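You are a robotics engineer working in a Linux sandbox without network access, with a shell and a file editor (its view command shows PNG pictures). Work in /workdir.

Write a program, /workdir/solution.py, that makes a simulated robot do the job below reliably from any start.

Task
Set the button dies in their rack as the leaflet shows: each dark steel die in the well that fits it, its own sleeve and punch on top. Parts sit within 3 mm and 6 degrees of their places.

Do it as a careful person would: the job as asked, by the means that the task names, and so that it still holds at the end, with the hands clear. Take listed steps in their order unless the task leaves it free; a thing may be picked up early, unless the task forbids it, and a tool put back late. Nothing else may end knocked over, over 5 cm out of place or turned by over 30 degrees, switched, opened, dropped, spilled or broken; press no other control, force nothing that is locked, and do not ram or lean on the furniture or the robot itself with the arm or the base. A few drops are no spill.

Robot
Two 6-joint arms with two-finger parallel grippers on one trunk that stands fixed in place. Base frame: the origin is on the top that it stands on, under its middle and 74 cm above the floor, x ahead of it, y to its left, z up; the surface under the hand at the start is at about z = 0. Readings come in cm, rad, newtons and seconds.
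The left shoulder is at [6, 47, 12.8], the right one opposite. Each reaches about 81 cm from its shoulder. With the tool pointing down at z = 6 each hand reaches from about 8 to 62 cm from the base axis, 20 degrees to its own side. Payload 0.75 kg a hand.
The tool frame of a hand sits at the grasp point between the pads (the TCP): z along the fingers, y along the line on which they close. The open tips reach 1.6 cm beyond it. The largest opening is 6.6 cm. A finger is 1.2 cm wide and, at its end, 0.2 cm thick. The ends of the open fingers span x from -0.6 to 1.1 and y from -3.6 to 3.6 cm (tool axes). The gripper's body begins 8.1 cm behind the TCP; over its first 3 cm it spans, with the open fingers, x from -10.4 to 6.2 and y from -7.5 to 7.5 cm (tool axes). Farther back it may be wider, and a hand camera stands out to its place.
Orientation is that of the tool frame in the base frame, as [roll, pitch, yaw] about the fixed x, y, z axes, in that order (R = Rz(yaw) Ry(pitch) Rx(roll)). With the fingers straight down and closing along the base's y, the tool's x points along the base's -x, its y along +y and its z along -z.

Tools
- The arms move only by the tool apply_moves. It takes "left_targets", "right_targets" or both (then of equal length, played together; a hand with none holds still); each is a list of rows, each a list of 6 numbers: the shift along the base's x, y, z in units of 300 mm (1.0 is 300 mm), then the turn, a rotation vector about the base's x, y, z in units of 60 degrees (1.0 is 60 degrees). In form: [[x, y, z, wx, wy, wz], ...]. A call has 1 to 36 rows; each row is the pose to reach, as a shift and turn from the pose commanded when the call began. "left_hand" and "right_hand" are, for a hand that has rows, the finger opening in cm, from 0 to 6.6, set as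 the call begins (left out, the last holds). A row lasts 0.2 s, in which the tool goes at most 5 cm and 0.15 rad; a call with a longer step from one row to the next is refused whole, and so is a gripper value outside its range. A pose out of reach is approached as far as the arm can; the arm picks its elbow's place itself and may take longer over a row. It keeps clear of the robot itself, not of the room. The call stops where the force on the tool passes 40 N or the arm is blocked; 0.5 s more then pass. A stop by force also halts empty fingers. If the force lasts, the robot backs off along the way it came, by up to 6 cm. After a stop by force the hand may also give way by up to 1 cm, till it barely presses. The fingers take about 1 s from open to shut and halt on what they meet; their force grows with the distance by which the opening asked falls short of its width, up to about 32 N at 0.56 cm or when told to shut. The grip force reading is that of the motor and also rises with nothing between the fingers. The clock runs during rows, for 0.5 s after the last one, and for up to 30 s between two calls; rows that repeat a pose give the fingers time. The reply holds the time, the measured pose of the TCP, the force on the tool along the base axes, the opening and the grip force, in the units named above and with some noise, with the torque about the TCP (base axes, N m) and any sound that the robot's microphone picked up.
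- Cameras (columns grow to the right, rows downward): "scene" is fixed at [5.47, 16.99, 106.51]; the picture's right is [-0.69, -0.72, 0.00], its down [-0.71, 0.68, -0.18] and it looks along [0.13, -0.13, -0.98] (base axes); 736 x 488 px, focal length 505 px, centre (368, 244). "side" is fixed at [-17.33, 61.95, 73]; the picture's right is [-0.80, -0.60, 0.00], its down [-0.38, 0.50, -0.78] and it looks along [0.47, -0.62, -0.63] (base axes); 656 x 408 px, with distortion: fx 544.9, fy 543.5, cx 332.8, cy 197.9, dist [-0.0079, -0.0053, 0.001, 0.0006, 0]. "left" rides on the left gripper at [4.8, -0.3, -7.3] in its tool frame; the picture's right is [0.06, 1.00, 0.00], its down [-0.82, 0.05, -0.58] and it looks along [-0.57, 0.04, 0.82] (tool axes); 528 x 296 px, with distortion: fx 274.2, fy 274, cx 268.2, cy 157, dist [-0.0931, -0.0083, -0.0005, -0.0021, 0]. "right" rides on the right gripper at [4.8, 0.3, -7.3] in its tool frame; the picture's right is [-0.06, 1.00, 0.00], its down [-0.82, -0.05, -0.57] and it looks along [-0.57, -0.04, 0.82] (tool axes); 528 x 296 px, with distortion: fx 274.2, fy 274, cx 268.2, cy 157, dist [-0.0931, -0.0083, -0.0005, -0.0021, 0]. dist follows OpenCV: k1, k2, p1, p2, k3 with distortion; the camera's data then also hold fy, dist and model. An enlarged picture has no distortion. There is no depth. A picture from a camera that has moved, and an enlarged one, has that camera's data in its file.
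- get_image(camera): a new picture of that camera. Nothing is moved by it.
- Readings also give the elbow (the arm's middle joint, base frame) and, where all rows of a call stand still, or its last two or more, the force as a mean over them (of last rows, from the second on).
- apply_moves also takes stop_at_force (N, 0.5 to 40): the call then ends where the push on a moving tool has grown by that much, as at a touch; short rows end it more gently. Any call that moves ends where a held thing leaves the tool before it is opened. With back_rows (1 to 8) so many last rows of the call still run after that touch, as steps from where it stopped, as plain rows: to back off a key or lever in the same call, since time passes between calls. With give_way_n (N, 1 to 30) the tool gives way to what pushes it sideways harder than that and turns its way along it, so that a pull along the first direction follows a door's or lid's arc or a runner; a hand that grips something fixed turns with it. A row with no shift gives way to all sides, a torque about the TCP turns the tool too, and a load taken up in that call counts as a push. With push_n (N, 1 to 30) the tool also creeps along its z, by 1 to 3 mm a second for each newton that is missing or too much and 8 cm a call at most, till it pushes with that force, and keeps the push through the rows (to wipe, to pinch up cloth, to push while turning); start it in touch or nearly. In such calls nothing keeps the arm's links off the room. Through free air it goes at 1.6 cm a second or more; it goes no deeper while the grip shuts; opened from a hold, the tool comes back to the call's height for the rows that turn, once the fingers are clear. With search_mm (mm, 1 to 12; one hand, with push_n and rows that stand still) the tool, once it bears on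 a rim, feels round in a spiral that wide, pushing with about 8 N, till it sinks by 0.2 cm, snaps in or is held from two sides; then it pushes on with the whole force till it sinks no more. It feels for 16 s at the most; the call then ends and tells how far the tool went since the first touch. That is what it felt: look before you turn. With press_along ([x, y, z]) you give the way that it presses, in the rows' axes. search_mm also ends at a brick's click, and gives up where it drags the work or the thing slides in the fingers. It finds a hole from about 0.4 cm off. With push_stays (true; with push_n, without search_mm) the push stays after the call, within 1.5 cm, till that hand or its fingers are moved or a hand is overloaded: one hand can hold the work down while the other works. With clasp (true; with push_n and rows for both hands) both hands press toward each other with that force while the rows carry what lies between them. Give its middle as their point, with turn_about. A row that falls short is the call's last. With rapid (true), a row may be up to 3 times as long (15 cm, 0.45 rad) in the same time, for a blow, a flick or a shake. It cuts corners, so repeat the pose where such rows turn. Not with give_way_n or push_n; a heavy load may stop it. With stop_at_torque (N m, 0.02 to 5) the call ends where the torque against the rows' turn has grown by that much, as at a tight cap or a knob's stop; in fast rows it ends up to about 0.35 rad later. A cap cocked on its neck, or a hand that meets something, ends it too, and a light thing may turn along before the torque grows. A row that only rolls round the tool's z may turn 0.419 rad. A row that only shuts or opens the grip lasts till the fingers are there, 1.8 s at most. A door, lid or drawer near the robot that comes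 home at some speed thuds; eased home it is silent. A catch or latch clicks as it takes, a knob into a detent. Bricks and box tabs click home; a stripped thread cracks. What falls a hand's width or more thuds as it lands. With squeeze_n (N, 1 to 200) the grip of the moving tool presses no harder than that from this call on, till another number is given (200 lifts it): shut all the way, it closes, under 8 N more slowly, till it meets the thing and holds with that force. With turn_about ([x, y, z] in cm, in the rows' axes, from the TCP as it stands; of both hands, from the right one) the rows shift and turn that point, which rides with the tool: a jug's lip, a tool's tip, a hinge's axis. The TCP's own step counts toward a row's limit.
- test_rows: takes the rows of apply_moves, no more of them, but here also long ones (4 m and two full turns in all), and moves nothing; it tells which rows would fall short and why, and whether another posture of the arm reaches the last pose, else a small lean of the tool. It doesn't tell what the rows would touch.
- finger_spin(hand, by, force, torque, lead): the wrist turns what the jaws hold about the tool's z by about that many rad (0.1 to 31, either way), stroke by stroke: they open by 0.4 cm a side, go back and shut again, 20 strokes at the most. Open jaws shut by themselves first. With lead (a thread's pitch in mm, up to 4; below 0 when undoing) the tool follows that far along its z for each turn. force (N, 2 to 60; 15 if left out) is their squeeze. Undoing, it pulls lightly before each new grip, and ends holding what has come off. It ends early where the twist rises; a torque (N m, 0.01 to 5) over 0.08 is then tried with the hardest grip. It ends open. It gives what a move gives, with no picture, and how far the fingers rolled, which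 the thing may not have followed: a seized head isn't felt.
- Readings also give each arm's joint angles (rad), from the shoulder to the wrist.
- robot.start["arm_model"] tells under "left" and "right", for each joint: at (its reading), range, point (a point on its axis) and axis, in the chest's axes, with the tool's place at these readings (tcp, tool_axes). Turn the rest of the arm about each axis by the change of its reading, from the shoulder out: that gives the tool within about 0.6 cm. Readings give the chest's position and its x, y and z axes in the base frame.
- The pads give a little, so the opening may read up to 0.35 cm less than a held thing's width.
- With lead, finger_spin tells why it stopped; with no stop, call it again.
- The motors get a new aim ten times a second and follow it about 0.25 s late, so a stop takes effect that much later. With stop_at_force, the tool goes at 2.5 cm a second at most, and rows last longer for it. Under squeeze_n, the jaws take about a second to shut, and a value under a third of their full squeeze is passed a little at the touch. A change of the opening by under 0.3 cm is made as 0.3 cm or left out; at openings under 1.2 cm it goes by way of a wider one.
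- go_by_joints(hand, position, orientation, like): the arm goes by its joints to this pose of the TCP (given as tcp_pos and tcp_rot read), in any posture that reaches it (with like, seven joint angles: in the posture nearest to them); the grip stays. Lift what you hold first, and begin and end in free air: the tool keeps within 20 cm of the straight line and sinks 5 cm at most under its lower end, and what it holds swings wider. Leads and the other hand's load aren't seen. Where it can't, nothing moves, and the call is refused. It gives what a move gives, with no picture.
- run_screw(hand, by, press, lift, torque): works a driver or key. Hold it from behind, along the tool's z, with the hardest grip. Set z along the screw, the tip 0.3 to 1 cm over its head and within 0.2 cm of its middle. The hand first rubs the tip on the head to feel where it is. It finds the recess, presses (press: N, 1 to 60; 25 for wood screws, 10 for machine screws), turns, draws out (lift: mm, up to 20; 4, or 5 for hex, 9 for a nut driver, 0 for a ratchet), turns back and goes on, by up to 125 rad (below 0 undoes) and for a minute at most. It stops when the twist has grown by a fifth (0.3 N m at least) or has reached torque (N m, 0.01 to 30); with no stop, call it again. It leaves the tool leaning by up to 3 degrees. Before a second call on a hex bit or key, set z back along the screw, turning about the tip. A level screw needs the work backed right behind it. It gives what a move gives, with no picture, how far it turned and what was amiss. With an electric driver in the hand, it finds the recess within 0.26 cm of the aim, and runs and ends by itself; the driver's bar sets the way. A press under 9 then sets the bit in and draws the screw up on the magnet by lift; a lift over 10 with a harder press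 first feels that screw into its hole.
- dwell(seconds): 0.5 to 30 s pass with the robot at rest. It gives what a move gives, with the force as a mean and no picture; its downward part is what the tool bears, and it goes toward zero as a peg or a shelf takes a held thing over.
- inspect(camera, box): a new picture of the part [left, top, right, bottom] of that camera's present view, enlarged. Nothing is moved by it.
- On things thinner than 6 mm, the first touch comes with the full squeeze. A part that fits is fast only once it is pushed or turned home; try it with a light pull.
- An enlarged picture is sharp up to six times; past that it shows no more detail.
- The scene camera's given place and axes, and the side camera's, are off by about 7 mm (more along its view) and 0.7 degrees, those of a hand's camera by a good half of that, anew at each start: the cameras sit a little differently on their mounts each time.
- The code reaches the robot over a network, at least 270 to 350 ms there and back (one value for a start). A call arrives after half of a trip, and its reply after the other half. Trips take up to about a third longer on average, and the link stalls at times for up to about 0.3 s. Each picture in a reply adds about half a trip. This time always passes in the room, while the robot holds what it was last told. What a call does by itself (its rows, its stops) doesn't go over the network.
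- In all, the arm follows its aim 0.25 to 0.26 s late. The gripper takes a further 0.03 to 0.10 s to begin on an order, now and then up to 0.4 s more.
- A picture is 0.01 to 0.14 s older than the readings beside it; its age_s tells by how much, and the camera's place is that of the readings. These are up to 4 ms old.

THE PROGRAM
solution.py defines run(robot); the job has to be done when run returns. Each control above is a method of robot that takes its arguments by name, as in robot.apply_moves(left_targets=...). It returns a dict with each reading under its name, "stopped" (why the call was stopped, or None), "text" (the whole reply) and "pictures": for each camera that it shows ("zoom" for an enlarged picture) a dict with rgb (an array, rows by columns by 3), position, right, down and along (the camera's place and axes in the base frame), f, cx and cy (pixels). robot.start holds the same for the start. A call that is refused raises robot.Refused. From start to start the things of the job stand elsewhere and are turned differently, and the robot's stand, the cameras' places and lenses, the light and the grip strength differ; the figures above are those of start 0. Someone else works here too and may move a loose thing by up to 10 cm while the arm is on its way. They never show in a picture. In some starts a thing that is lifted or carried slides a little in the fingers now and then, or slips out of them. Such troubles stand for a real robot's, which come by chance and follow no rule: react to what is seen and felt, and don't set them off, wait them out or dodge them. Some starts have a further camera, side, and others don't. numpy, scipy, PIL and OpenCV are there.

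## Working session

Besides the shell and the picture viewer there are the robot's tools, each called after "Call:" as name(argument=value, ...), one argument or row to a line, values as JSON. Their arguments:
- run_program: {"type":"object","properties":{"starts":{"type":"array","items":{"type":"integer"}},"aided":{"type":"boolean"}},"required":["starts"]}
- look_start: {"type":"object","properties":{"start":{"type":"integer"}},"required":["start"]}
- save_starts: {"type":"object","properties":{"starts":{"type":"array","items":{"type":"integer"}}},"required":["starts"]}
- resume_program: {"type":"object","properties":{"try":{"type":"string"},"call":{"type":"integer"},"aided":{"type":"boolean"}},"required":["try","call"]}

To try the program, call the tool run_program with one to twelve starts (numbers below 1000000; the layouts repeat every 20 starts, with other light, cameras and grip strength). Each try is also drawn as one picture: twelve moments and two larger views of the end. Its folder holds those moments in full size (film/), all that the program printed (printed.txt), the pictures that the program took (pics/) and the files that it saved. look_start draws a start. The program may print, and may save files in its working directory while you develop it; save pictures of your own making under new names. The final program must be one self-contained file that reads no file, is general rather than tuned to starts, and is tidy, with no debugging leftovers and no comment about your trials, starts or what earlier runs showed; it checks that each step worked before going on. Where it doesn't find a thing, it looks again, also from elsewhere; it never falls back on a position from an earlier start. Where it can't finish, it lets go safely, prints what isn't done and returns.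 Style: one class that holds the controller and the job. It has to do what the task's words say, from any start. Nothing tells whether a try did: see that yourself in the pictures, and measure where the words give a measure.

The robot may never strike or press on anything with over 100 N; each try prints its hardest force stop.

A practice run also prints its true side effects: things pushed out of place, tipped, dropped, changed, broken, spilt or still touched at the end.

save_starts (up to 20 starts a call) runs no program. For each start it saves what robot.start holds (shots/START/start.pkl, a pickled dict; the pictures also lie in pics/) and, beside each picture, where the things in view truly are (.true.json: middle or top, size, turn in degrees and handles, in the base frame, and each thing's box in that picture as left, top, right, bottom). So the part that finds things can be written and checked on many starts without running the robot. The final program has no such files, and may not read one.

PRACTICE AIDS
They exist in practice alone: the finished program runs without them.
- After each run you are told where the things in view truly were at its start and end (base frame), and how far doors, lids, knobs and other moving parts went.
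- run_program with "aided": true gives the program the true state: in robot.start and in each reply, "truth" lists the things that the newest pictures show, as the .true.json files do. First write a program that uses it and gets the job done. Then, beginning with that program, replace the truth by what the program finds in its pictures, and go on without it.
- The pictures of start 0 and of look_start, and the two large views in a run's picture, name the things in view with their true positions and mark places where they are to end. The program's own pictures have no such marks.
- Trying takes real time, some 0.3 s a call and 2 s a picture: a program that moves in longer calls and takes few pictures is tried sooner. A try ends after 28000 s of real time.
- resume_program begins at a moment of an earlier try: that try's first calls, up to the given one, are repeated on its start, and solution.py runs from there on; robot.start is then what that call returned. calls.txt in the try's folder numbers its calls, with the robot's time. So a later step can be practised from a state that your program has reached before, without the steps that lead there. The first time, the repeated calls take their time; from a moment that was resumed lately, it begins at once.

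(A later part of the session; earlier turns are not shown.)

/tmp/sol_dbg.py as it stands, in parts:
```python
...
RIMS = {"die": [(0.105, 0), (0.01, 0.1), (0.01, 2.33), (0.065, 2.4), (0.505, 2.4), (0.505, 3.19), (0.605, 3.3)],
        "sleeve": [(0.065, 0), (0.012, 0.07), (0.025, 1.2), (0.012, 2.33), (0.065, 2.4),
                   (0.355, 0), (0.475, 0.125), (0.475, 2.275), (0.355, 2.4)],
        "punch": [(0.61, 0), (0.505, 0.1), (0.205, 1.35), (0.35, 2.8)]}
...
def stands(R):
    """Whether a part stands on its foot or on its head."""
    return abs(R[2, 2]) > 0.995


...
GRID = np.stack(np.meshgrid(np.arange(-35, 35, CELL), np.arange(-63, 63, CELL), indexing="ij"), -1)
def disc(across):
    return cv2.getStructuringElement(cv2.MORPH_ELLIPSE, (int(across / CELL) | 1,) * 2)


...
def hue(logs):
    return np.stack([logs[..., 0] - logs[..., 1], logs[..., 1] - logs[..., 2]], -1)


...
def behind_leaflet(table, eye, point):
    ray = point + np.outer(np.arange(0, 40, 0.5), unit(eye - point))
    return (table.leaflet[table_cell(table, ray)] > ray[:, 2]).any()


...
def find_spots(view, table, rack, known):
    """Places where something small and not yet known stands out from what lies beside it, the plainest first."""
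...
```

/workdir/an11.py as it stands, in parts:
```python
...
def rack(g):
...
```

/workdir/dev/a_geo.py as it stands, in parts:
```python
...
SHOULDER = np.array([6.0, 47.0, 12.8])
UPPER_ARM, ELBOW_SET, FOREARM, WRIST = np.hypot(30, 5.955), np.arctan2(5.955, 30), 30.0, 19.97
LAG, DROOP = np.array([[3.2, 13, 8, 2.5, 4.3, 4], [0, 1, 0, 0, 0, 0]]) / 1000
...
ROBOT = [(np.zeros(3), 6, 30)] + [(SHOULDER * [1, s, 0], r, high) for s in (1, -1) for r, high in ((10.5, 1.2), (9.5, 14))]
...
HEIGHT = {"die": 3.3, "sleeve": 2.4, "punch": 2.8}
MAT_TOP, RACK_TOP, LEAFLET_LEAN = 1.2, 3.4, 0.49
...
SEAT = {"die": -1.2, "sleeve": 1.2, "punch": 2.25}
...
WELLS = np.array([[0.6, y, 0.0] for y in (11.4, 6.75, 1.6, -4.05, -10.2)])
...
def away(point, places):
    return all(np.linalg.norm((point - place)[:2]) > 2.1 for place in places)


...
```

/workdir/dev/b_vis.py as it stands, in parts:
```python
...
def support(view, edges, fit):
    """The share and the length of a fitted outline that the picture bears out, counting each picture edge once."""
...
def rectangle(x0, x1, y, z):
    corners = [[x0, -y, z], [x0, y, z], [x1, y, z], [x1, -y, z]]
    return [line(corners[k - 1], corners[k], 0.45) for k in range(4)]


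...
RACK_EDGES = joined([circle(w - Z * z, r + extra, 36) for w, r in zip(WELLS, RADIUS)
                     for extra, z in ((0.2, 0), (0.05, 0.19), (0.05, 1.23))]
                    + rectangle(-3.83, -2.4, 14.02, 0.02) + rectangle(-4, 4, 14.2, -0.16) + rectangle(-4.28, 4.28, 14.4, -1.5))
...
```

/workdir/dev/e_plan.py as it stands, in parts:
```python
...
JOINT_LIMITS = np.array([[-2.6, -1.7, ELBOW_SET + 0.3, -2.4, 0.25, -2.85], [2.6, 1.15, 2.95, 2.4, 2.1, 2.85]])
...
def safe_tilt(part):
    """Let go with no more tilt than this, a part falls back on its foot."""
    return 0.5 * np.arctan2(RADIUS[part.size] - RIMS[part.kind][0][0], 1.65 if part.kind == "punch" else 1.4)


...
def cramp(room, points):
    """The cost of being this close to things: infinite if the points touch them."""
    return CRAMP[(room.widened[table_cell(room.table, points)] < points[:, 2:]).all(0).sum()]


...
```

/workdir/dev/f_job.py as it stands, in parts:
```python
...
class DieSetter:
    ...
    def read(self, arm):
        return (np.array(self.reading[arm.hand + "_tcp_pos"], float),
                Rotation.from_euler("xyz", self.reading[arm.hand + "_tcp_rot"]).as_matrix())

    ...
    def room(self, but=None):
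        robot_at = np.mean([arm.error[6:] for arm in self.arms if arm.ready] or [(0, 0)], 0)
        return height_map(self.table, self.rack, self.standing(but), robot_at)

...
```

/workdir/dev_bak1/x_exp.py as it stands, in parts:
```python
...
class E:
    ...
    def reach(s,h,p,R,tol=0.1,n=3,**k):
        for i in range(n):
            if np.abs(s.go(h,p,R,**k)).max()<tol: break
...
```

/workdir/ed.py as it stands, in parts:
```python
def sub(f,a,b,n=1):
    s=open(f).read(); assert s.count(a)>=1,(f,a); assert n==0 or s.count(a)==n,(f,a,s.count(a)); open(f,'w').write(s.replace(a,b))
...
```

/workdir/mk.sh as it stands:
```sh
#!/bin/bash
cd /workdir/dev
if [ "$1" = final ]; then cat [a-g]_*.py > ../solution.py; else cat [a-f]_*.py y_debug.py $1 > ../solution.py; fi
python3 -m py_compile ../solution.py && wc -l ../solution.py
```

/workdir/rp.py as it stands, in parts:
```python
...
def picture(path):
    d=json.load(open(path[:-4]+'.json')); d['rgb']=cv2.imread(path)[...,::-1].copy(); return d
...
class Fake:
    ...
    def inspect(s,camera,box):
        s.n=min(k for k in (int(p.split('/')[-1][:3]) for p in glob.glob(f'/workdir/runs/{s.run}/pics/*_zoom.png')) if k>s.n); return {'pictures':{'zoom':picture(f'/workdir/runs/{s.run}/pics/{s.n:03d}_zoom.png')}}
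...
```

```bash
cd /workdir && sed -n 291,561p dev/f_job.py; cat dev/g_run.py dev/y_debug.py dev/z_side.py ed.py
```

```text
        for part in self.standing():
            if part.seated:
                part.t = seat_of(self.rack, part)
            elif not self.shows(view, part, 1.0):
                part.t = None
        dropped = any(part.handled and part.t is None for part in self.parts)
        identify(view, self.table, self.rack, self.parts, self.decoys, bars, dropped)
        return view

    def shows(self, view, part, reach):
        """Whether a view has a part within reach of its known place."""
        near, edges = shrunk(cut(view, part.t, 5.5), part.t, 18), part_edges(part, self.beside(part, part.t))
        fit = locate(near, edges, part.R, part.t, [0.3, 0.3, 0.1, 0.01, 0.01, 0.01], reach, 2, 3)
        return support(near, edges, fit)[0] > SEEN[part.kind]

    def search(self, part):
        """Looks for a part with the scene camera, and then from above the table with the hands' cameras."""
        part.searches += 1
        eager = part.searches % 3 > 0
        self.survey((0.48, 0.36)[:1 + eager])
        for x, y in product((-10, 10), (0, -20, 20, -40, 40)):
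            point = np.r_[self.rack.t[:2] + [x, y], 0]
            if part.t is None and (pose := plan_look(self.arms, self.room(), point, 27)):
                view = matched(self.look(self.approach(pose), point, 30), self.table)
                identify(view, self.table, self.rack, self.parts, self.decoys, [0.55], False)
        if part.t is None:
            part.tries += 3
            self.decoys = [] if eager else self.decoys
            raise RuntimeError("it isn't to be seen")

    def examine(self, part):
        """Looks closely at a part's place, from two sides if need be, to learn what lies there and how."""
        pose = None
        for _ in range(2):
            if pose := plan_look(self.arms, self.room(), part.t, 15, pose):
                found, fit = self.recognise(self.approach(pose), part)
                if fit.score > 0.48 and rests(self.room(part), found, fit):
                    part.t = None
                    return self.note(found, fit)
        self.decoys.append(part.t)
        for other in self.parts:
            if not other.seated and other.kind == part.kind:
                other.t = None
        raise RuntimeError("it isn't where it was")

    def recognise(self, arm, part):
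        """The part that the hand's camera shows at this one's place, and its pose."""
        view, others = matched(self.look(arm, part.t, 7), self.table), self.beside(part, part.t)
        if near_rack(self.rack, part.t, 2):
            view = without_rack(aligned(view, self.sight_rack(arm, view, 1.5), self.rack), self.rack, self.seated())
        spots = [close_up(view, part.t, 24)]
        if near_rack(self.rack, part.t, 0.5):
            spots = [close_up(view, np.r_[part.t[:2], RACK_TOP + 1.5 + lift], 24, lift) for lift in (-1.2, 0, 1.2, 2.3, 3.6)]
        rivals = [other for other in self.parts if other is part or other.t is None or not (other.sure or part.handled)]
        ranking = [(None, rival, spot) for rival, spot in product(rivals, spots)]
        favour = 1.25 if part.handled or part.tries < 4 else 1
        for count, polish in ((len(ranking), 0), (4, 2)):
            ranking = [(fit_part(spot, self.table, self.rack, rival, others, polish=polish), rival, spot) for _, rival, spot in ranking[:count]]
            ranking.sort(key=lambda r: -r[0].evidence * (favour if r[1] is part else r[0].score > 0.57 or not polish))
        return ranking[0][1], ranking[0][0]

    def note(self, part, fit):
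        """Takes a part's pose from a close look."""
        seat = seat_of(self.rack, part)
        due = all(other.seated for other in self.parts if other.size == part.size and SEAT[other.kind] < SEAT[part.kind])
        part.seated = due and (np.abs(fit.t - seat) < [0.35, 0.35, 0.55]).all() and tilt_of(fit.R) < 0.1
        part.R, part.t, part.sure = (np.eye(3), seat, True) if part.seated else (levelled(fit.R), fit.t, True)

    # Handling.

    def take(self, part):
        """Picks a part up, unless a look from close by shows that the grasp has to be planned anew."""
        room = self.room(part)
        grasp = plan_grasp(self.arms, room, self.rack, part)
        if grasp is None:
            return self.make_room(part)
        arm, R = self.approach(grasp, -HOVER * grasp.R[:, 2], grasp.width), grasp.R
        fit = self.sight_loose(arm, part)
        if fit.score < SEEN[part.kind] or not rests(room, part, fit):
            part.sure = False
            return
        axis = fit.R[:, 2] @ R
        axis *= np.sign(axis @ grasp.grip.R[:, 2])
        clamped = unit(axis * ([0, 1, 0] if by_ends(grasp.grip) else [1, 0, 1]))
        if np.linalg.norm((fit.t - part.t)[:2]) > 1.2 or np.linalg.norm(axis - clamped) > 0.2:
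            return self.note(part, fit)
        p = fit.t - R @ grasp.grip.t
        self.go(arm, p - 2.8 * R[:, 2], R, within=0.3)
        self.go(arm, p, R, step=0.8, within=0.2)
        self.set_fingers(arm, 0)
        if not -0.35 < self.width(arm) - grip_width(part, grasp.grip) < 0.2:
            self.set_fingers(arm, grasp.width)
            self.draw_back(arm)
            part.sure = False
            raise RuntimeError("the fingers didn't close on it")
        p = self.tool(arm)[0]
        part.handled, arm.tried = True, []
        arm.part, arm.grip = part, Record(R=frame_about(clamped), t=(fit.t - p) @ R * [1, 0, 1])
        self.go(arm, p + Z * 1.5 - (HOVER - 1.5) * R[:, 2], R)

    def make_room(self, part):
        """Moves the nearest loose part away from one that can't be reached."""
        loose = [other for other in self.standing(part) if not other.seated and np.linalg.norm(other.t - part.t) < 7]
        loose = [other for other in loose if plan_grasp(self.arms, self.room(other), self.rack, other)]
        if not loose:
            part.sure, part.tries = False, part.tries + 2
            raise RuntimeError("no hand can get at it")
        self.take(min(loose, key=lambda other: np.linalg.norm(other.t - part.t)))

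    def let_go(self, arm, pose, spare):
        part, arm.part = arm.part, None
        part.R, part.t, part.sure = pose.R, pose.t, False
        self.set_fingers(arm, min(grip_width(part, arm.grip) + 2 * spare, OPEN))
        self.draw_back(arm)

    def put_down(self, arm):
        """Stands the held part, or lays it, where it can be taken up better."""
        part, plan = arm.part, None
        for _ in range(3):
            p, R = self.tool(arm)
            axis = arm.grip.R[:, 2]
            self.sight_held(arm, self.look(arm, p + R @ arm.grip.t, 3.4))
            if plan and np.linalg.norm(arm.grip.R[:, 2] - axis) < 0.08:
                break
            plan = plan_set_down(arm, self.arms, self.room(part), self.rack)
            if plan is None:
                raise RuntimeError("there is no place to put it")
            self.approach(plan, 2.5 * Z, None)
        height = plan.after.t[2] - drop_to_rest(part, plan.after.R) + drop_to_rest(part, plan.R @ arm.grip.R)
        p = np.r_[plan.after.t[:2], height] - plan.R @ arm.grip.t
        self.go(arm, p + 0.8 * Z, plan.R, within=0.2)
        self.go(arm, p, plan.R, step=0.3)
        self.let_go(arm, plan.after, 0.8)
        part.sure, part.misses, arm.tried = True, 0, []

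    def set_free(self, arm):
        """Lowers the held part onto whatever lies under it, and lets go."""
        (p, R), room = self.tool(arm), self.room(arm.part)
        points = np.vstack([gripper_hull(OPEN), part_hull(arm.part, arm.grip)]) @ R.T + p
        p = p - Z * max((points[:, 2] - room.widened[table_cell(room.table, points)][:, 1]).min(), 0)
        self.go(arm, p, R)
        self.let_go(arm, Record(R=R @ arm.grip.R, t=p + R @ arm.grip.t), 0.8)

    def run_up(self, arm, p, R, trust):
        """Brings the tool finely to a pose; trust is how much of its miss goes into the sag. Tells the miss."""
        q = joints(arm, p, R)
        self.send(arm, [q - arm.sag + LAG * np.sign(RUN_UP) - share * RUN_UP for share in (1, 1, 1, 0.66, 0.33, 0)])
        arm.sag = arm.sag + trust * (self.angles(arm) - q)
        return self.tool(arm)[0] - p

    def sight_seat(self, arm, reach=0.5, others=()):
        """The rack as the hand's camera has it, and the held part's foot from the rim of its seat."""
        part = arm.part
        view = self.look(arm, seat_of(self.rack, part, RIM[part.kind] + 0.8), 4.6 + reach)
        self.sight_held(arm, view, others)
        rack = self.sight_rack(arm, view, reach)
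        return rack, foot_of(part, part) - seat_of(rack, part, RIM[part.kind])

    def aim(self, arm, rack):
        """Brings the held part's foot close over its seat and into line with it."""
        part, runs = arm.part, 0
        for looks in range(5):
            if not can_seat(arm, self.rack, part, arm.grip):
                break
            shift = seat_of(rack, part, RIM[part.kind]) - seat_of(self.rack, part, RIM[part.kind])
            for _ in range(5):
                runs += 1
                p, R = seat_pose(arm, self.rack, part, arm.grip, GAP + 0.6 * (runs == 1))
                miss = self.run_up(arm, p + shift, R, max(1 / runs, 0.4))
                if runs > 1 and np.linalg.norm(miss[:2]) < 0.05 + 0.005 * runs and abs(miss[2]) < 0.25:
                    break
            rack, off = self.sight_seat(arm)
            if np.linalg.norm(off[:2]) < 0.08 + 0.02 * looks and tilt_of(rack.R.T @ part.R) < 0.05:
                return off[2]
        raise RuntimeError("it doesn't come into line with its seat")

    def sink(self, arm, by):
        """Lowers the tool straight, keeping the lead that its joints have."""
        p, R = self.tool(arm)
        lead = inverse(arm.hand, *arm.command) - joints(arm, p, R)
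        self.send(arm, [joints(arm, *pose) + lead for pose in straight((p, R), (p - by * Z, R), 0.35)])

    def seat(self, arm):
        """Puts the held part into its seat, and lets go only once it is seen to be in."""
        part = arm.part
        part.misses += 1
        self.travel(arm, *seat_pose(arm, self.rack, part, arm.grip, 2.2))
        rack, _ = self.sight_seat(arm, 1.5)
        self.correct(arm, rack)
        self.sink(arm, self.aim(arm, self.rack) + PLUNGE[part.kind])
        rack, off = self.sight_seat(arm, 0.5, self.beside(part, seat_of(self.rack, part)))
        if off[2] > -0.45 or tilt_of(rack.R.T @ part.R) > 0.07:
            raise RuntimeError("it caught on the rim")
        self.let_go(arm, Record(R=np.eye(3), t=seat_of(self.rack, part)), 0.6)
        self.check_seat(arm, part)

    def check_seat(self, arm, part):
        """Looks whether a part that was let go has sunk into its seat or sticks over it."""
        seat = seat_of(self.rack, part)
        view, edges = self.look(arm, seat, 5.5), part_edges(part, self.beside(part, seat))
        view = aligned(view, self.sight_rack(arm, view, 0.5), self.rack)
        home = locate(view, edges, np.eye(3), seat, np.repeat([0.06, 0.012], 3), 0, 1, 3)
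        stuck = locate(view, edges, np.eye(3), seat + 0.7 * Z, [0.2, 0.2, 0.4, 0.15, 0.15, 0.15], 1.0, 2, 4.5)
        fit = stuck if stuck.score > home.score + 0.3 else home
        if fit.score > SEEN[part.kind]:
            self.note(part, fit)
        if not part.seated:
            part.sure = False
            raise RuntimeError("it isn't down in its seat")

    # The job.

    def next_part(self):
        """The dies come first, then the sleeves, then the punches; of one kind, those nearest to the arm at work."""
        given_up = {part.size for part in self.parts if part.tries >= TRIES and not part.seated}
        todo = [part for part in self.parts if not part.seated and part.size not in given_up]
        side = sum(SIDE[arm.hand] for arm in self.arms if not arm.parked)
        return min(todo, default=None, key=lambda part: (
            KINDS.index(part.kind), part.t is not None, -part.tries, 0 if part.t is None else -side * part.t[1]))

    def step(self, part):
        """Does the next thing that this part needs."""
        arm = next((arm for arm in self.arms if arm.part), None)
        if arm is None:
            if self.rack is None or not self.rack.sure:
                self.survey()
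            elif part.t is None:
                self.search(part)
            elif not part.sure:
                self.examine(part)
            else:
                self.take(part)
        elif arm.part is part and self.rack.sure and part.misses < 3 and can_seat(arm, self.rack, part, arm.grip):
            self.seat(arm)
        else:
            self.put_down(arm)

    def attempt(self, subject, action, *arguments):
        """Runs a step; if it goes wrong, says so and lifts the fingers clear."""
        try:
            return action(*arguments)
        except (RuntimeError, ValueError, cv2.error, self.robot.Refused) as trouble:
            print(f"{self.reading['time_s']:.0f} s, {subject}: {trouble}")
        for arm in self.arms:
            (p, R), hull = self.tool(arm), gripper_hull(self.width(arm))
            if self.table and cramp(self.room(arm.part), (hull[hull[:, 2] > -3] + 2 * Z) @ R.T + p):
                with suppress(RuntimeError, self.robot.Refused):
                    self.draw_back(arm, 2.5)

    def set_parts(self):
        while part := self.next_part():
            part.tries += 1
            self.attempt(name_of(part), self.step, part)
        for arm, release in product(self.arms, (self.put_down, self.set_free)):
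            if arm.part:
                self.attempt(name_of(arm.part), release, arm)

    def check_rack(self):
        """Marks for a close look the top part of each well that the scene camera doesn't show in its seat."""
        view = self.survey(())
        for part in {part.size: part for part in self.seated()}.values():
            part.seated = part.sure = self.shows(view, part, 0.4)

    def work(self):
        self.set_parts()
        self.attempt("last check", self.check_rack)
        self.set_parts()
        for arm in self.arms:
            self.attempt(arm.hand + " arm", self.park, arm)
        left = [name_of(part) for part in self.parts if not part.seated]
        print("Not in the rack: " + ", ".join(left) if left else "All dies, sleeves and punches are in the rack.")


def run(robot):
    DieSetter(robot).work()


import pickle, time, traceback, copy
np.set_printoptions(precision=2, suppress=True, linewidth=220)
def tname(p): return SIZES[p.size]+{'die':' button die','sleeve':' die sleeve','punch':' die punch'}[p.kind]
class Spy:
    def __init__(s, robot): s.r=robot; s.start=robot.start; s.Refused=robot.Refused; s.truth={}; s.n=0; s.note(robot.start)
    def note(s, r):
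        for t in r.get('truth') or []: s.truth[t['name']]=t
    def __getattr__(s, k):
        def f(**a):
            s.n+=1; r=getattr(s.r,k)(**a); s.note(r); s.last=r
            if r.get('stopped'): s.owner.say('  STOPPED',k,r['stopped'])
            return r
        return f
class Debug(DieSetter):
    def __init__(s, robot):
        s.log=[]; s.out=open('trace.txt','w'); s.t0=time.time(); s.moves=[]; super().__init__(Spy(robot)); s.robot.owner=s
    def say(s,*a): print(f"{s.robot.n:4d} {s.reading['time_s']:6.1f}",*a,file=s.out,flush=True)
    def T(s,p):
        t=s.robot.truth.get(tname(p)); return f"true{np.array(t['centre'])}/{t['tilt']}" if t else ''
    def look(s, arm, point, size):
        v=super().look(arm,point,size); import sys
        s.log.append(dict(tag=sys._getframe(1).f_code.co_name,n=s.robot.n,hand=arm.hand,jpg=cv2.imencode('.png',v.rgb)[1],eye=v.eye,axes=v.axes,f=v.f,centre=v.centre,floor=v.floor,tool=s.tool(arm),width=s.width(arm),
            rack=copy.deepcopy(s.rack),parts=copy.deepcopy(s.parts),held=arm.part and s.parts.index(arm.part) if False else next((i for i,p in enumerate(s.parts) if p is arm.part),None),grip=copy.deepcopy(arm.grip),point=point,truth=dict(s.robot.truth)))
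        return v
    def send(s,arm,commands,width=None):
        import sys
        e=dict(tag=sys._getframe(2).f_code.co_name,by=sys._getframe(1).f_code.co_name,n=s.robot.n,hand=arm.hand,q0=s.angles(arm),c0=inverse(arm.hand,*arm.command),cmd=np.array(commands),held=arm.part and (arm.part.kind,arm.part.size),sag=arm.sag.copy())
        super().send(arm,commands,width); e['q1']=s.angles(arm); e['F']=s.reading[arm.hand+'_force']; s.moves.append(e)
    def step(s, part):
        s.say('STEP',name_of(part),part.tries,part.t,None if part.t is None else round(np.degrees(tilt_of(part.R))),s.T(part),'real %.0f'%(time.time()-s.t0)); s.cur=part
        try: super().step(part)
        except Exception as e: s.say('  !!',repr(e),s.T(part)); raise
    def travel(s,arm,p,R,width=None):
        super().travel(arm,p,R,width); s.say('  travel',arm.hand[0],p,'err',s.tool(arm)[0]-p,'tilt %.0f'%np.degrees(np.arccos(-R[2,2].clip(-1,1))))
    def set_fingers(s,arm,w):
        super().set_fingers(arm,w); s.say('  fingers %.1f'%w,s.width(arm),s.reading[arm.hand+'_grip_force'],s.tool(arm)[0])
    def correct(s,arm,fit):
        super().correct(arm,fit); s.say('  correct',arm.hand[0],'s%.2f'%fit.score,fit.t-s.rack.t,np.degrees(turn_of(fit.R@s.rack.R.T)),np.degrees(arm.error[:6]),arm.error[6:])
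    def sight_held(s,arm,view,others=()):
        f=super().sight_held(arm,view,others); s.log[-1]['heldfit']=f; s.hs='held s%.2f %s sl%.1f'%(f.score,arm.grip.t,np.degrees(slant_of(arm.grip)))
        if s.log[-1]['tag']!='sight_seat': s.say('  ',s.hs,s.T(arm.part))
        return f
    def sight_rack(s,arm,view,reach):
        f=super().sight_rack(arm,view,reach); s.log[-1]['rackfit']=f; return f
    def sight_seat(s,arm,reach=0.5,others=()):
        rack,off=super().sight_seat(arm,reach,others); s.log[-1]['off']=off; s.log[-1]['inside']=bool(others)
        s.say('  off',off,'tilt %.1f'%np.degrees(tilt_of(rack.R.T@arm.part.R)),'rack s%.2f'%rack.score,s.hs,s.T(arm.part)); return rack,off
    def run_up(s,arm,p,R,trust):
        m=super().run_up(arm,p,R,trust); s.say('    run',m); return m
    def sink(s,arm,by):
        p=s.tool(arm)[0]; super().sink(arm,by); s.say('  sink %.2f'%by,s.tool(arm)[0]-p+Z*by,s.reading[arm.hand+'_force'])
    def note(s,part,fit):
        super().note(part,fit); s.say('  note',name_of(part),'s%.2f'%fit.score,fit.t,'%.0f'%np.degrees(tilt_of(fit.R)),fit.t-seat_of(s.rack,part) if part.seated else '','SEATED' if part.seated else '',s.T(part))
    def survey(s,bars=(0.48,0.36)):
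        v=super().survey(bars); s.say('  survey',len(bars),s.rack.t,'missing',[name_of(p) for p in s.parts if p.t is None],'seated',len(s.seated())); return v
    def recognise(s,arm,part):
        p,f=super().recognise(arm,part); s.log[-1]['found']=(p.kind,p.size,f); s.say('  recognise',name_of(p),'s%.2f e%.1f'%(f.score,f.evidence),f.t,'%.0f'%np.degrees(tilt_of(f.R)),s.T(p)); return p,f
_locate=locate
def run(robot):
    s=Debug(robot)
    try: s.work()
    finally:
        pickle.dump(s.log,open('log.pkl','wb')); pickle.dump(s.moves,open('moves.pkl','wb')); print('calls',s.robot.n,'looks',len(s.log),'real %.0f cpu %.0f'%(time.time()-s.t0,time.process_time()))


class Debug(Debug):
    def __init__(s,robot):
        super().__init__(robot); s.cameras=['side']
    def survey(s,bars=(0.48,0.36)):
        v=super().survey(bars); pickle.dump(s.table,open('table.pkl','wb')); return v
def sub(f,a,b,n=1):
    s=open(f).read(); assert s.count(a)>=1,(f,a); assert n==0 or s.count(a)==n,(f,a,s.count(a)); open(f,'w').write(s.replace(a,b))
def between(f,a,b,new):
    s=open(f).read(); i=s.index(a); j=s.index(b,i) if b else len(s); open(f,'w').write(s[:i]+new+s[j:])
A,B,C,D,E,F,G=['/workdir/dev/'+n for n in('a_geo.py','b_vis.py','c_parts.py','d_survey.py','e_plan.py','f_job.py','y_debug.py')]
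```

```bash
cd /workdir && rm -rf dev_bak3 && cp -r dev dev_bak3 && awk 'length>120 {print FILENAME":"FNR": "$0}' dev/[a-g]_*.py
```

```text
dev/a_geo.py:15: # The arm: link lengths, how far each joint lags behind its command through friction, and how far it droops per cm of reach.
dev/a_geo.py:21: ROBOT = [(np.zeros(3), 6, 30)] + [(SHOULDER * [1, s, 0], r, high) for s in (1, -1) for r, high in ((10.5, 1.2), (9.5, 14))]
dev/a_geo.py:90:     lean = np.arctan2(np.hypot(w[0], w[1]), w[2]) - np.arctan2(FOREARM * np.sin(bend), UPPER_ARM + FOREARM * np.cos(bend))
dev/b_vis.py:5:     return Record(eye=np.array(picture["position"], float), axes=u @ vt, f=picture["f"], rgb=picture["rgb"], mask=None, maps={},
dev/b_vis.py:6:                   centre=np.array([picture["cx"], picture["cy"]]) - 0.5, floor=float(0.25 * np.median(picture["rgb"]) + 3))
dev/b_vis.py:55:     return changed(view, rgb=view.rgb[window], centre=view.centre - [u0, v0], mask=None if view.mask is None else view.mask[window])
dev/b_vis.py:126:     """The shifts across the line of sight, of up to reach, that lay the model best on the edges in versions of one view."""
dev/b_vis.py:153:                 m = (n @ view.axes[:2] - (n * d[:, :2]).sum(1, keepdims=True) / d[:, 2:] * view.axes[2]) * view.f / d[:, 2:]
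dev/b_vis.py:235:     guesses = [locate(view, edges, np.eye(3), view.axes[2] * d, prior[2], 1.2) for view in views for d in np.arange(-1.5, 1.6, 0.3)]
dev/b_vis.py:236:     return max((refine(views, edges, fit.R, fit.t, prior, (4.5, 3, 2, 1.5, 1)) for fit in guesses), key=lambda fit: fit.score)
dev/b_vis.py:252:                     + rectangle(-3.83, -2.4, 14.02, 0.02) + rectangle(-4, 4, 14.2, -0.16) + rectangle(-4.28, 4.28, 14.4, -1.5))
dev/c_parts.py:24:         a, b = np.sort(np.clip((np.array([[low - grow], [high + grow]]) - HEIGHT[part.kind] / 2 - points[:, 2]) / rise, 0, 1), 0)
dev/c_parts.py:25:         first, last, least = (np.linalg.norm(points[:, :2] + ray[:, :2] * s[:, None], axis=1) for s in (a, b, np.clip(closest, a, b)))
dev/c_parts.py:61:     return rack.t + rack.R @ (WELLS[part.size] + Z * (SEAT[part.kind] + HEIGHT[part.kind] / 2 if height is None else height))
dev/c_parts.py:121:     return max((RADIUS[part.size] - inset) * np.sin(tilt_of(R)) - (z - HEIGHT[part.kind] / 2) * R[2, 2] for inset, z in RIMS[part.kind])
dev/d_survey.py:5:                   for tilts in (((0, 1), (np.pi, 1), (0.5, 8), (1.45, 18)), ((0.25, 6), (0.75, 14), (1.05, 16), (1.85, 18), (2.3, 14))))
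dev/d_survey.py:58:         guesses += [(score, yaw, on_plane(view, project(view, middle + shift), RACK_TOP)) for shift, score in zip(shifts, scores)]
dev/d_survey.py:72:     near = max((np.abs((points - a) @ unit(b - a)[::-1].dot([[1, 0], [0, -1]])) < 0.25 for a, b in zip(points, np.roll(points, 30, 0))), key=sum)
dev/d_survey.py:79:     """Tells the mat, the leaflet and the other large things from the table by their colours, and gives each its heights."""
dev/d_survey.py:101:     return Record(R=rack.R, t=rack.t, logs=logs, shown=shown, mat=mat, leaflet=leaflet, clutter=clutter, colour=table, mat_hue=mat_hue,
dev/d_survey.py:136:     """What a view shows around a place, fine and rough and each also unshaded; lift is how far things there lie over the floor."""
dev/d_survey.py:155:         possible = (brass > 0.15 if part.kind == "sleeve" else brass < 0.25) and not behind_leaflet(table, view.eye, fit.t)
dev/d_survey.py:157:         fit.evidence = (fit.score + 0.7 * support(spot.fine[1], edges, fit)[0] - 0.45) * length * (1 + stands(R) * (0.1 + 0.3 * R[2, 2]))
dev/d_survey.py:164:             guesses += [(score + stands(R), R, t + shift) for shift, score in zip(*best_shifts(spot.rough, points, tangents, 2.4, 0.8, 2))]
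dev/d_survey.py:169:             fits += [settle(levelled(fit.R), fit.t + by * axis) for axis in view.axes[:2] for by in (-0.6, -0.3, 0.3, 0.6)]
dev/d_survey.py:189:     odd = np.min([np.linalg.norm(features - beside, axis=2), 2 * np.linalg.norm(hue(logs) - table.mat_hue, axis=2) - 0.2,
dev/d_survey.py:190:                   3 * np.linalg.norm(hue(logs) - hue(table.colour), axis=2) + np.maximum((logs - table.colour).mean(2), 0)], 0)
dev/d_survey.py:194:     return [table.t + table.R @ np.r_[GRID[i, j], 2.5 - RACK_TOP] for i, j in sorted(peaks, key=lambda p: -odd[p[0], p[1]])]
dev/d_survey.py:204:         spots = [spot for spot in find_spots(view, table, rack, known) if away(spot, decoys)][:len(parts) - len(known) + 3]
dev/e_plan.py:34:     finger = np.stack([-0.13 - 0.34 * rise + u * (1.01 + 0.54 * rise), width / 2 + v * (0.15 + 0.44 * rise), TIP - rise], 1)
dev/e_plan.py:53:     bodies = [circle(foot + np.r_[robot_at, high], r)[0] for foot, r, high in ROBOT] + [RACK_EDGES[0] @ rack.R.T + rack.t]
dev/e_plan.py:119:     for slant, shallow in product(np.radians([0, -10, 10, -20, 20, -30, 30] if upright else np.r_[-175:181:5]), (0, 0.45)):
dev/e_plan.py:126:             yield (6 if upright else 2) * abs(slant) + 6 * left_over + 6 * (left_over > 0.8 * safe_tilt(part)) + 6 * shallow, grip
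dev/e_plan.py:147:                         if cost + extra < best.cost and (total := cost + extra + cramp(room, sweeps[width] @ R.T + p)) < best.cost:
dev/e_plan.py:155:     free = (cv2.erode(heights, disc(5.6)) >= cv2.dilate(heights, disc(7)) - 0.01) & room.table.open & room.table.shown & (heights < MAT_TOP + 0.1)
dev/e_plan.py:157:     return np.c_[GRID[pick][free[pick]], heights[pick][free[pick]] - RACK_TOP] @ room.table.R.T + room.table.t, 0.4 * near
dev/e_plan.py:194:     """A pose from which a hand's camera sees a point from about so far away, unlike an earlier one if given, or None."""
dev/e_plan.py:241:             poses = [drawn_in(arm, a + s * (b - a) + np.sin(np.pi * s) * (bulge * X + arch * Z), R) for s, R in zip(shares, turns)]
dev/e_plan.py:246:             if ((q > JOINT_LIMITS[0] - 0.15) & (q < JOINT_LIMITS[1] + 0.1)).all() and np.abs(np.diff(q, axis=0)).max() < 0.5:
dev/f_job.py:72:             trouble = self.reading["stopped"] or (np.linalg.norm(self.read(arm)[0] - arm.command[0]) > 4 and "the arm fell short")
dev/f_job.py:99:         arm.sag = np.where(np.abs(run) > 0.004, 0.3 * sag + 0.7 * (off + LAG * lead), np.clip(sag, off - LAG, off + LAG))
dev/f_job.py:179:         reply = self.robot.inspect(camera=arm.hand, box=np.r_[middle - half, middle + half].round().astype(int).tolist())
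dev/f_job.py:264:         """A fixed camera's view of the table, and the rack in it. The cameras take turns till one has found the rack."""
dev/f_job.py:343:             spots = [close_up(view, np.r_[part.t[:2], RACK_TOP + 1.5 + lift], 24, lift) for lift in (-1.2, 0, 1.2, 2.3, 3.6)]
dev/f_job.py:348:             ranking = [(fit_part(spot, self.table, self.rack, rival, others, polish=polish), rival, spot) for _, rival, spot in ranking[:count]]
dev/f_job.py:355:         due = all(other.seated for other in self.parts if other.size == part.size and SEAT[other.kind] < SEAT[part.kind])
```

```bash
cd /workdir && cat > wrap1.py <<'EOF'
from ed import *
sub(A,"# The arm: link lengths, how far each joint lags behind its command through friction, and how far it droops per cm of reach.",
"# The arm: its links, how far each joint lags behind its command through friction, and its droop per cm of reach.")
sub(A,"ROBOT = [(np.zeros(3), 6, 30)] + [(SHOULDER * [1, s, 0], r, high) for s in (1, -1) for r, high in ((10.5, 1.2), (9.5, 14))]",
"ROBOT = [(np.zeros(3), 6, 30)] + [(SHOULDER * [1, s, 0], r, high)\n                                  for s in (1, -1) for r, high in ((10.5, 1.2), (9.5, 14))]")
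sub(A,"    lean = np.arctan2(np.hypot(w[0], w[1]), w[2]) - np.arctan2(FOREARM * np.sin(bend), UPPER_ARM + FOREARM * np.cos(bend))",
"    lean = (np.arctan2(np.hypot(w[0], w[1]), w[2])\n            - np.arctan2(FOREARM * np.sin(bend), UPPER_ARM + FOREARM * np.cos(bend)))")
sub(B,'''    return Record(eye=np.array(picture["position"], float), axes=u @ vt, f=picture["f"], rgb=picture["rgb"], mask=None, maps={},
                  centre=np.array([picture["cx"], picture["cy"]]) - 0.5, floor=float(0.25 * np.median(picture["rgb"]) + 3))''',
'''    return Record(eye=np.array(picture["position"], float), axes=u @ vt, f=picture["f"], rgb=picture["rgb"],
                  mask=None, maps={}, centre=np.array([picture["cx"], picture["cy"]]) - 0.5,
                  floor=float(0.25 * np.median(picture["rgb"]) + 3))''')
sub(B,"centre=view.centre - [u0, v0], mask=None if view.mask is None else view.mask[window])",
"centre=view.centre - [u0, v0],\n                   mask=None if view.mask is None else view.mask[window])")
sub(B,'"""The shifts across the line of sight, of up to reach, that lay the model best on the edges in versions of one view."""',
'"""The shifts across the line of sight, up to reach, that lay a model best on the edges in versions of a view."""')
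sub(B,"                m = (n @ view.axes[:2] - (n * d[:, :2]).sum(1, keepdims=True) / d[:, 2:] * view.axes[2]) * view.f / d[:, 2:]",
"                aside = (n * d[:, :2]).sum(1, keepdims=True) / d[:, 2:]\n                m = (n @ view.axes[:2] - aside * view.axes[2]) * view.f / d[:, 2:]")
sub(B,"prior[2], 1.2) for view in views for d in np.arange(-1.5, 1.6, 0.3)]","prior[2], 1.2)\n               for view in views for d in np.arange(-1.5, 1.6, 0.3)]")
sub(B,"(4.5, 3, 2, 1.5, 1)) for fit in guesses), key=lambda fit: fit.score)","(4.5, 3, 2, 1.5, 1)) for fit in guesses),\n               key=lambda fit: fit.score)")
sub(B,"rectangle(-4, 4, 14.2, -0.16) + rectangle(-4.28","rectangle(-4, 4, 14.2, -0.16)\n                    + rectangle(-4.28")
sub(C,"        a, b = np.sort(np.clip((np.array([[low - grow], [high + grow]]) - HEIGHT[part.kind] / 2 - points[:, 2]) / rise, 0, 1), 0)",
"        ends = np.array([[low - grow], [high + grow]]) - HEIGHT[part.kind] / 2\n        a, b = np.sort(np.clip((ends - points[:, 2]) / rise, 0, 1), 0)")
sub(C,"axis=1) for s in (a, b, np.clip(closest, a, b)))","axis=1)\n                              for s in (a, b, np.clip(closest, a, b)))")
sub(C,"    return rack.t + rack.R @ (WELLS[part.size] + Z * (SEAT[part.kind] + HEIGHT[part.kind] / 2 if height is None else height))",
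"    height = SEAT[part.kind] + HEIGHT[part.kind] / 2 if height is None else height\n    return rack.t + rack.R @ (WELLS[part.size] + Z * height)")
sub(C," * R[2, 2] for inset, z in RIMS[part.kind])"," * R[2, 2]\n               for inset, z in RIMS[part.kind])")
sub(D,"(1.45, 18)), ((0.25, 6)","(1.45, 18)),\n                                ((0.25, 6)")
sub(D,"RACK_TOP)) for shift, score in zip(shifts, scores)]","RACK_TOP))\n                    for shift, score in zip(shifts, scores)]")
sub(D,"< 0.25 for a, b in zip(points, np.roll(points, 30, 0))), key=sum)","< 0.25\n                for a, b in zip(points, np.roll(points, 30, 0))), key=sum)")
sub(D,'"""Tells the mat, the leaflet and the other large things from the table by their colours, and gives each its heights."""',
'"""Tells the mat, the leaflet and the other large things from the table by their colours, and gives them heights."""')
sub(D,"clutter=clutter, colour=table, mat_hue=mat_hue,\n                  open=","clutter=clutter,\n                  colour=table, mat_hue=mat_hue,\n                  open=")
sub(D,'"""What a view shows around a place, fine and rough and each also unshaded; lift is how far things there lie over the floor."""',
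'"""A view around a place, fine and rough and each also unshaded; lift is how far things there lie over the floor."""')
sub(D,'''        possible = (brass > 0.15 if part.kind == "sleeve" else brass < 0.25) and not behind_leaflet(table, view.eye, fit.t)
''','''        coloured = brass > 0.15 if part.kind == "sleeve" else brass < 0.25
        possible = coloured and not behind_leaflet(table, view.eye, fit.t)
''')
sub(D,"        fit.evidence = (fit.score + 0.7 * support(spot.fine[1], edges, fit)[0] - 0.45) * length * (1 + stands(R) * (0.1 + 0.3 * R[2, 2]))",
"        likely = 1 + stands(R) * (0.1 + 0.3 * R[2, 2])\n        fit.evidence = (fit.score + 0.7 * support(spot.fine[1], edges, fit)[0] - 0.45) * length * likely")
sub(D,"R, t + shift) for shift, score in zip(*best_shifts","R, t + shift)\n                        for shift, score in zip(*best_shifts")
sub(D,"fit.t + by * axis) for axis in view.axes[:2]","fit.t + by * axis)\n                     for axis in view.axes[:2]")
sub(D,'''    odd = np.min([np.linalg.norm(features - beside, axis=2), 2 * np.linalg.norm(hue(logs) - table.mat_hue, axis=2) - 0.2,
                  3 * np.linalg.norm(hue(logs) - hue(table.colour), axis=2) + np.maximum((logs - table.colour).mean(2), 0)], 0)''',
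'''    off_mat, off_table = (np.linalg.norm(hue(logs) - ground, axis=2) for ground in (table.mat_hue, hue(table.colour)))
    odd = np.min([np.linalg.norm(features - beside, axis=2), 2 * off_mat - 0.2,
                  3 * off_table + np.maximum((logs - table.colour).mean(2), 0)], 0)''')
sub(D,"2.5 - RACK_TOP] for i, j in sorted(peaks","2.5 - RACK_TOP]\n            for i, j in sorted(peaks")
sub(D,"        spots = [spot for spot in find_spots(view, table, rack, known) if away(spot, decoys)][:len(parts) - len(known) + 3]",
"        spots = [spot for spot in find_spots(view, table, rack, known) if away(spot, decoys)]\n        spots = spots[:len(parts) - len(known) + 3]")
sub(E,"(1.01 + 0.54 * rise), width / 2 + v","(1.01 + 0.54 * rise),\n                       width / 2 + v")
sub(E,"for foot, r, high in ROBOT] + [RACK_EDGES[0] @ rack.R.T + rack.t]","for foot, r, high in ROBOT]\n    bodies += [RACK_EDGES[0] @ rack.R.T + rack.t]")
sub(E,"    for slant, shallow in product(np.radians([0, -10, 10, -20, 20, -30, 30] if upright else np.r_[-175:181:5]), (0, 0.45)):",
"    slants = np.radians([0, -10, 10, -20, 20, -30, 30] if upright else np.r_[-175:181:5])\n    for slant, shallow in product(slants, (0, 0.45)):")
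sub(E,"            yield (6 if upright else 2) * abs(slant) + 6 * left_over + 6 * (left_over > 0.8 * safe_tilt(part)) + 6 * shallow, grip",
"            risky = left_over > 0.8 * safe_tilt(part)\n            yield (6 if upright else 2) * abs(slant) + 6 * left_over + 6 * risky + 6 * shallow, grip")
sub(E,'''                        if cost + extra < best.cost and (total := cost + extra + cramp(room, sweeps[width] @ R.T + p)) < best.cost:
''','''                        total = cost + extra
                        if total < best.cost and (total := total + cramp(room, sweeps[width] @ R.T + p)) < best.cost:
''')
sub(E,"    free = (cv2.erode(heights, disc(5.6)) >= cv2.dilate(heights, disc(7)) - 0.01) & room.table.open & room.table.shown & (heights < MAT_TOP + 0.1)",
"    level = cv2.erode(heights, disc(5.6)) >= cv2.dilate(heights, disc(7)) - 0.01\n    free = level & room.table.open & room.table.shown & (heights < MAT_TOP + 0.1)")
sub(E,"    return np.c_[GRID[pick][free[pick]], heights[pick][free[pick]] - RACK_TOP] @ room.table.R.T + room.table.t, 0.4 * near",
"    spots = np.c_[GRID[pick][free[pick]], heights[pick][free[pick]] - RACK_TOP]\n    return spots @ room.table.R.T + room.table.t, 0.4 * near")
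sub(E,'"""A pose from which a hand\'s camera sees a point from about so far away, unlike an earlier one if given, or None."""',
'"""A pose in which a hand\'s camera sees a point from about so far away, unlike an earlier one if given, or None."""')
sub(E,"(bulge * X + arch * Z), R) for s, R in zip(shares, turns)]","(bulge * X + arch * Z), R)\n                     for s, R in zip(shares, turns)]")
sub(E,"            if ((q > JOINT_LIMITS[0] - 0.15) & (q < JOINT_LIMITS[1] + 0.1)).all() and np.abs(np.diff(q, axis=0)).max() < 0.5:",
"            in_range = (q > JOINT_LIMITS[0] - 0.15) & (q < JOINT_LIMITS[1] + 0.1)\n            if in_range.all() and np.abs(np.diff(q, axis=0)).max() < 0.5:")
sub(F,'''            trouble = self.reading["stopped"] or (np.linalg.norm(self.read(arm)[0] - arm.command[0]) > 4 and "the arm fell short")''',
'''            short = np.linalg.norm(self.read(arm)[0] - arm.command[0]) > 4
            trouble = self.reading["stopped"] or (short and "the arm fell short")''')
sub(F,"0.7 * (off + LAG * lead), np.clip(sag","0.7 * (off + LAG * lead),\n                           np.clip(sag")
sub(F,"        reply = self.robot.inspect(camera=arm.hand, box=np.r_[middle - half, middle + half].round().astype(int).tolist())",
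"        box = np.r_[middle - half, middle + half].round().astype(int).tolist()\n        reply = self.robot.inspect(camera=arm.hand, box=box)")
sub(F,"The cameras take turns till one has found the rack.","The cameras take turns till one finds the rack.")
sub(F,"24, lift) for lift in (-1.2","24, lift)\n                     for lift in (-1.2")
sub(F,"rival, spot) for _, rival, spot in ranking[:count]]","rival, spot)\n                       for _, rival, spot in ranking[:count]]")
sub(F,"        due = all(other.seated for other in self.parts if other.size == part.size and SEAT[other.kind] < SEAT[part.kind])",
"        due = all(other.seated for other in self.parts\n                  if other.size == part.size and SEAT[other.kind] < SEAT[part.kind])")
EOF
python3 wrap1.py && awk 'length>120 {print FILENAME":"FNR": "$0}' dev/[a-g]_*.py; python3 - <<'EOF'
import ast,difflib,glob,os
for f in sorted(glob.glob('/workdir/dev/[a-g]_*.py')):
    a=ast.unparse(ast.parse(open(f.replace('/dev/','/dev_bak3/')).read())).splitlines(); b=ast.unparse(ast.parse(open(f).read())).splitlines()
    for l in difflib.unified_diff(a,b,lineterm='',n=0):
        if l[0] in '+-' and '"""' not in l and l[:3] not in('+++','---'): print(l[:190])
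EOF
```

```text
-                m = (n @ view.axes[:2] - (n * d[:, :2]).sum(1, keepdims=True) / d[:, 2:] * view.axes[2]) * view.f / d[:, 2:]
+                aside = (n * d[:, :2]).sum(1, keepdims=True) / d[:, 2:]
+                m = (n @ view.axes[:2] - aside * view.axes[2]) * view.f / d[:, 2:]
-        a, b = np.sort(np.clip((np.array([[low - grow], [high + grow]]) - HEIGHT[part.kind] / 2 - points[:, 2]) / rise, 0, 1), 0)
+        ends = np.array([[low - grow], [high + grow]]) - HEIGHT[part.kind] / 2
+        a, b = np.sort(np.clip((ends - points[:, 2]) / rise, 0, 1), 0)
-    return rack.t + rack.R @ (WELLS[part.size] + Z * (SEAT[part.kind] + HEIGHT[part.kind] / 2 if height is None else height))
+    height = SEAT[part.kind] + HEIGHT[part.kind] / 2 if height is None else height
+    return rack.t + rack.R @ (WELLS[part.size] + Z * height)
-        possible = (brass > 0.15 if part.kind == 'sleeve' else brass < 0.25) and (not behind_leaflet(table, view.eye, fit.t))
+        coloured = brass > 0.15 if part.kind == 'sleeve' else brass < 0.25
+        possible = coloured and (not behind_leaflet(table, view.eye, fit.t))
-        fit.evidence = (fit.score + 0.7 * support(spot.fine[1], edges, fit)[0] - 0.45) * length * (1 + stands(R) * (0.1 + 0.3 * R[2, 2]))
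+        likely = 1 + stands(R) * (0.1 + 0.3 * R[2, 2])
+        fit.evidence = (fit.score + 0.7 * support(spot.fine[1], edges, fit)[0] - 0.45) * length * likely
-    odd = np.min([np.linalg.norm(features - beside, axis=2), 2 * np.linalg.norm(hue(logs) - table.mat_hue, axis=2) - 0.2, 3 * np.linalg.norm(hue(logs) - hue(table.colour), axis=2) + np.maxi
+    off_mat, off_table = (np.linalg.norm(hue(logs) - ground, axis=2) for ground in (table.mat_hue, hue(table.colour)))
+    odd = np.min([np.linalg.norm(features - beside, axis=2), 2 * off_mat - 0.2, 3 * off_table + np.maximum((logs - table.colour).mean(2), 0)], 0)
-        spots = [spot for spot in find_spots(view, table, rack, known) if away(spot, decoys)][:len(parts) - len(known) + 3]
+        spots = [spot for spot in find_spots(view, table, rack, known) if away(spot, decoys)]
+        spots = spots[:len(parts) - len(known) + 3]
-    bodies = [circle(foot + np.r_[robot_at, high], r)[0] for foot, r, high in ROBOT] + [RACK_EDGES[0] @ rack.R.T + rack.t]
+    bodies = [circle(foot + np.r_[robot_at, high], r)[0] for foot, r, high in ROBOT]
+    bodies += [RACK_EDGES[0] @ rack.R.T + rack.t]
-    for slant, shallow in product(np.radians([0, -10, 10, -20, 20, -30, 30] if upright else np.r_[-175:181:5]), (0, 0.45)):
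+    slants = np.radians([0, -10, 10, -20, 20, -30, 30] if upright else np.r_[-175:181:5])
+    for slant, shallow in product(slants, (0, 0.45)):
-            yield ((6 if upright else 2) * abs(slant) + 6 * left_over + 6 * (left_over > 0.8 * safe_tilt(part)) + 6 * shallow, grip)
+            risky = left_over > 0.8 * safe_tilt(part)
+            yield ((6 if upright else 2) * abs(slant) + 6 * left_over + 6 * risky + 6 * shallow, grip)
-                        if cost + extra < best.cost and (total := (cost + extra + cramp(room, sweeps[width] @ R.T + p))) < best.cost:
+                        total = cost + extra
+                        if total < best.cost and (total := (total + cramp(room, sweeps[width] @ R.T + p))) < best.cost:
-    free = (cv2.erode(heights, disc(5.6)) >= cv2.dilate(heights, disc(7)) - 0.01) & room.table.open & room.table.shown & (heights < MAT_TOP + 0.1)
+    level = cv2.erode(heights, disc(5.6)) >= cv2.dilate(heights, disc(7)) - 0.01
+    free = level & room.table.open & room.table.shown & (heights < MAT_TOP + 0.1)
-    return (np.c_[GRID[pick][free[pick]], heights[pick][free[pick]] - RACK_TOP] @ room.table.R.T + room.table.t, 0.4 * near)
+    spots = np.c_[GRID[pick][free[pick]], heights[pick][free[pick]] - RACK_TOP]
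+    return (spots @ room.table.R.T + room.table.t, 0.4 * near)
-            if ((q > JOINT_LIMITS[0] - 0.15) & (q < JOINT_LIMITS[1] + 0.1)).all() and np.abs(np.diff(q, axis=0)).max() < 0.5:
+            in_range = (q > JOINT_LIMITS[0] - 0.15) & (q < JOINT_LIMITS[1] + 0.1)
+            if in_range.all() and np.abs(np.diff(q, axis=0)).max() < 0.5:
-            trouble = self.reading['stopped'] or (np.linalg.norm(self.read(arm)[0] - arm.command[0]) > 4 and 'the arm fell short')
+            short = np.linalg.norm(self.read(arm)[0] - arm.command[0]) > 4
+            trouble = self.reading['stopped'] or (short and 'the arm fell short')
-        reply = self.robot.inspect(camera=arm.hand, box=np.r_[middle - half, middle + half].round().astype(int).tolist())
+        box = np.r_[middle - half, middle + half].round().astype(int).tolist()
+        reply = self.robot.inspect(camera=arm.hand, box=box)
```

```bash
cd /workdir && for d in shots/2[0-2]*; do ls $d/pics 2>/dev/null | grep -q side && echo -n "$(basename $d) "; done; echo; ./mk.sh z_side.py; cat t22.py | head -30
```

```text
200 201 202 203 204 205 206 207 208 209 210 211 212 213 214 215 216 217 218 219 220 221 222 223 224 225 226 227 228 229 
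1634 ../solution.py
from lib import *
cv2.setNumThreads(1)
rng=np.random.default_rng(int(sys.argv[1]))
def mkarms(): return [Record(hand=h,eye=np.array([4.8,0,-7.3]),error=np.r_[rng.normal(0,.01,6),rng.normal(0,1,2)],parked=False,tried=[],ready=True) for h in SIDE]
rng=np.random.default_rng(int(sys.argv[1])); t00=time.time(); stat={}
while time.time()-t00<float(sys.argv[2]):
    n=rng.integers(20); rack,tb,parts,T=pickle.load(open(f'cache/w{n}.pkl','rb')); arms=mkarms(); out=[]
    parts.sort(key=lambda p:(KINDS.index(p.kind),rng.random())); k=rng.integers(15); part=parts[k]
    for p in parts[:k]: p.R,p.t=np.eye(3),seat_of(rack,p)
    room=height_map(tb,rack,[p for p in parts if p is not part],(0,0)); mode=rng.choice(['table','beside','rack'])
    for _ in range(200):
        R=rot_z(rng.random()*7)@rot_y(rng.choice([0,np.pi,np.pi/2,np.pi/2])); R=levelled(R)
        if part.kind=='sleeve' and R[2,2]<-.5: R=np.eye(3)
        xy=rack.t[:2]+rng.uniform(-1,1,2)*{'table':[16,42],'beside':[7,17],'rack':[3.5,13.5]}[mode]
        pts=part_hull(part,Record(R=R,t=np.r_[xy,0])); h=room.heights[table_cell(tb,pts)]
        if mode=='rack': t=np.r_[xy,(h-pts[:,2]).max()]; break
        t=np.r_[xy,h.min()+drop_to_rest(part,R)]
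        if h.max()<1.3 and (h-pts[:,2]-t[2]).max()<.05: break
    part.R,part.t=R,t; msg=f'{n} {mode} {part.kind}{part.size}({t[0]-rack.t[0]:.1f},{t[1]-rack.t[1]:.1f},{t[2]:.1f}|{np.degrees(tilt_of(R)):.0f})'; res='LOOP'
    if not plan_look(arms,height_map(tb,rack,parts,(0,0)),t,15): msg+=' NOLOOK'; print(msg)
    for step in range(5):
        g=plan_grasp(arms,room,rack,part)
        if not g: res='NOGRASP'; msg+=' loose near %d'%sum(np.linalg.norm(p.t-part.t)<7 for p in parts[k+1:]); break
        a=g.arm; a.part=part; a.grip=g.grip
        msg+=f' {a.hand[0]}:sl{np.degrees(slant_of(g.grip)):.0f}{"E" if by_ends(g.grip) else ""} c{g.cost:.0f}'
        park=(np.array([22,61*SIDE[a.hand],27.]),down(.7*SIDE[a.hand])); hov=(g.p-4*g.R[:,2],g.R)
        if not plan_path(a,height_map(tb,rack,parts,(0,0)),gripper_hull(g.width),park,hov): res='NOPATH1'; break
        hull=np.vstack([gripper_hull(grip_width(part,g.grip)),part_hull(part,g.grip)]); hov=(g.p+1.5*Z-2.5*g.R[:,2],g.R)
        if can_seat(a,rack,part,g.grip):
            res=f'ok{step}' if plan_path(a,room,hull,hov,seat_pose(a,rack,part,g.grip,2)) else 'NOPATH2'; break
```

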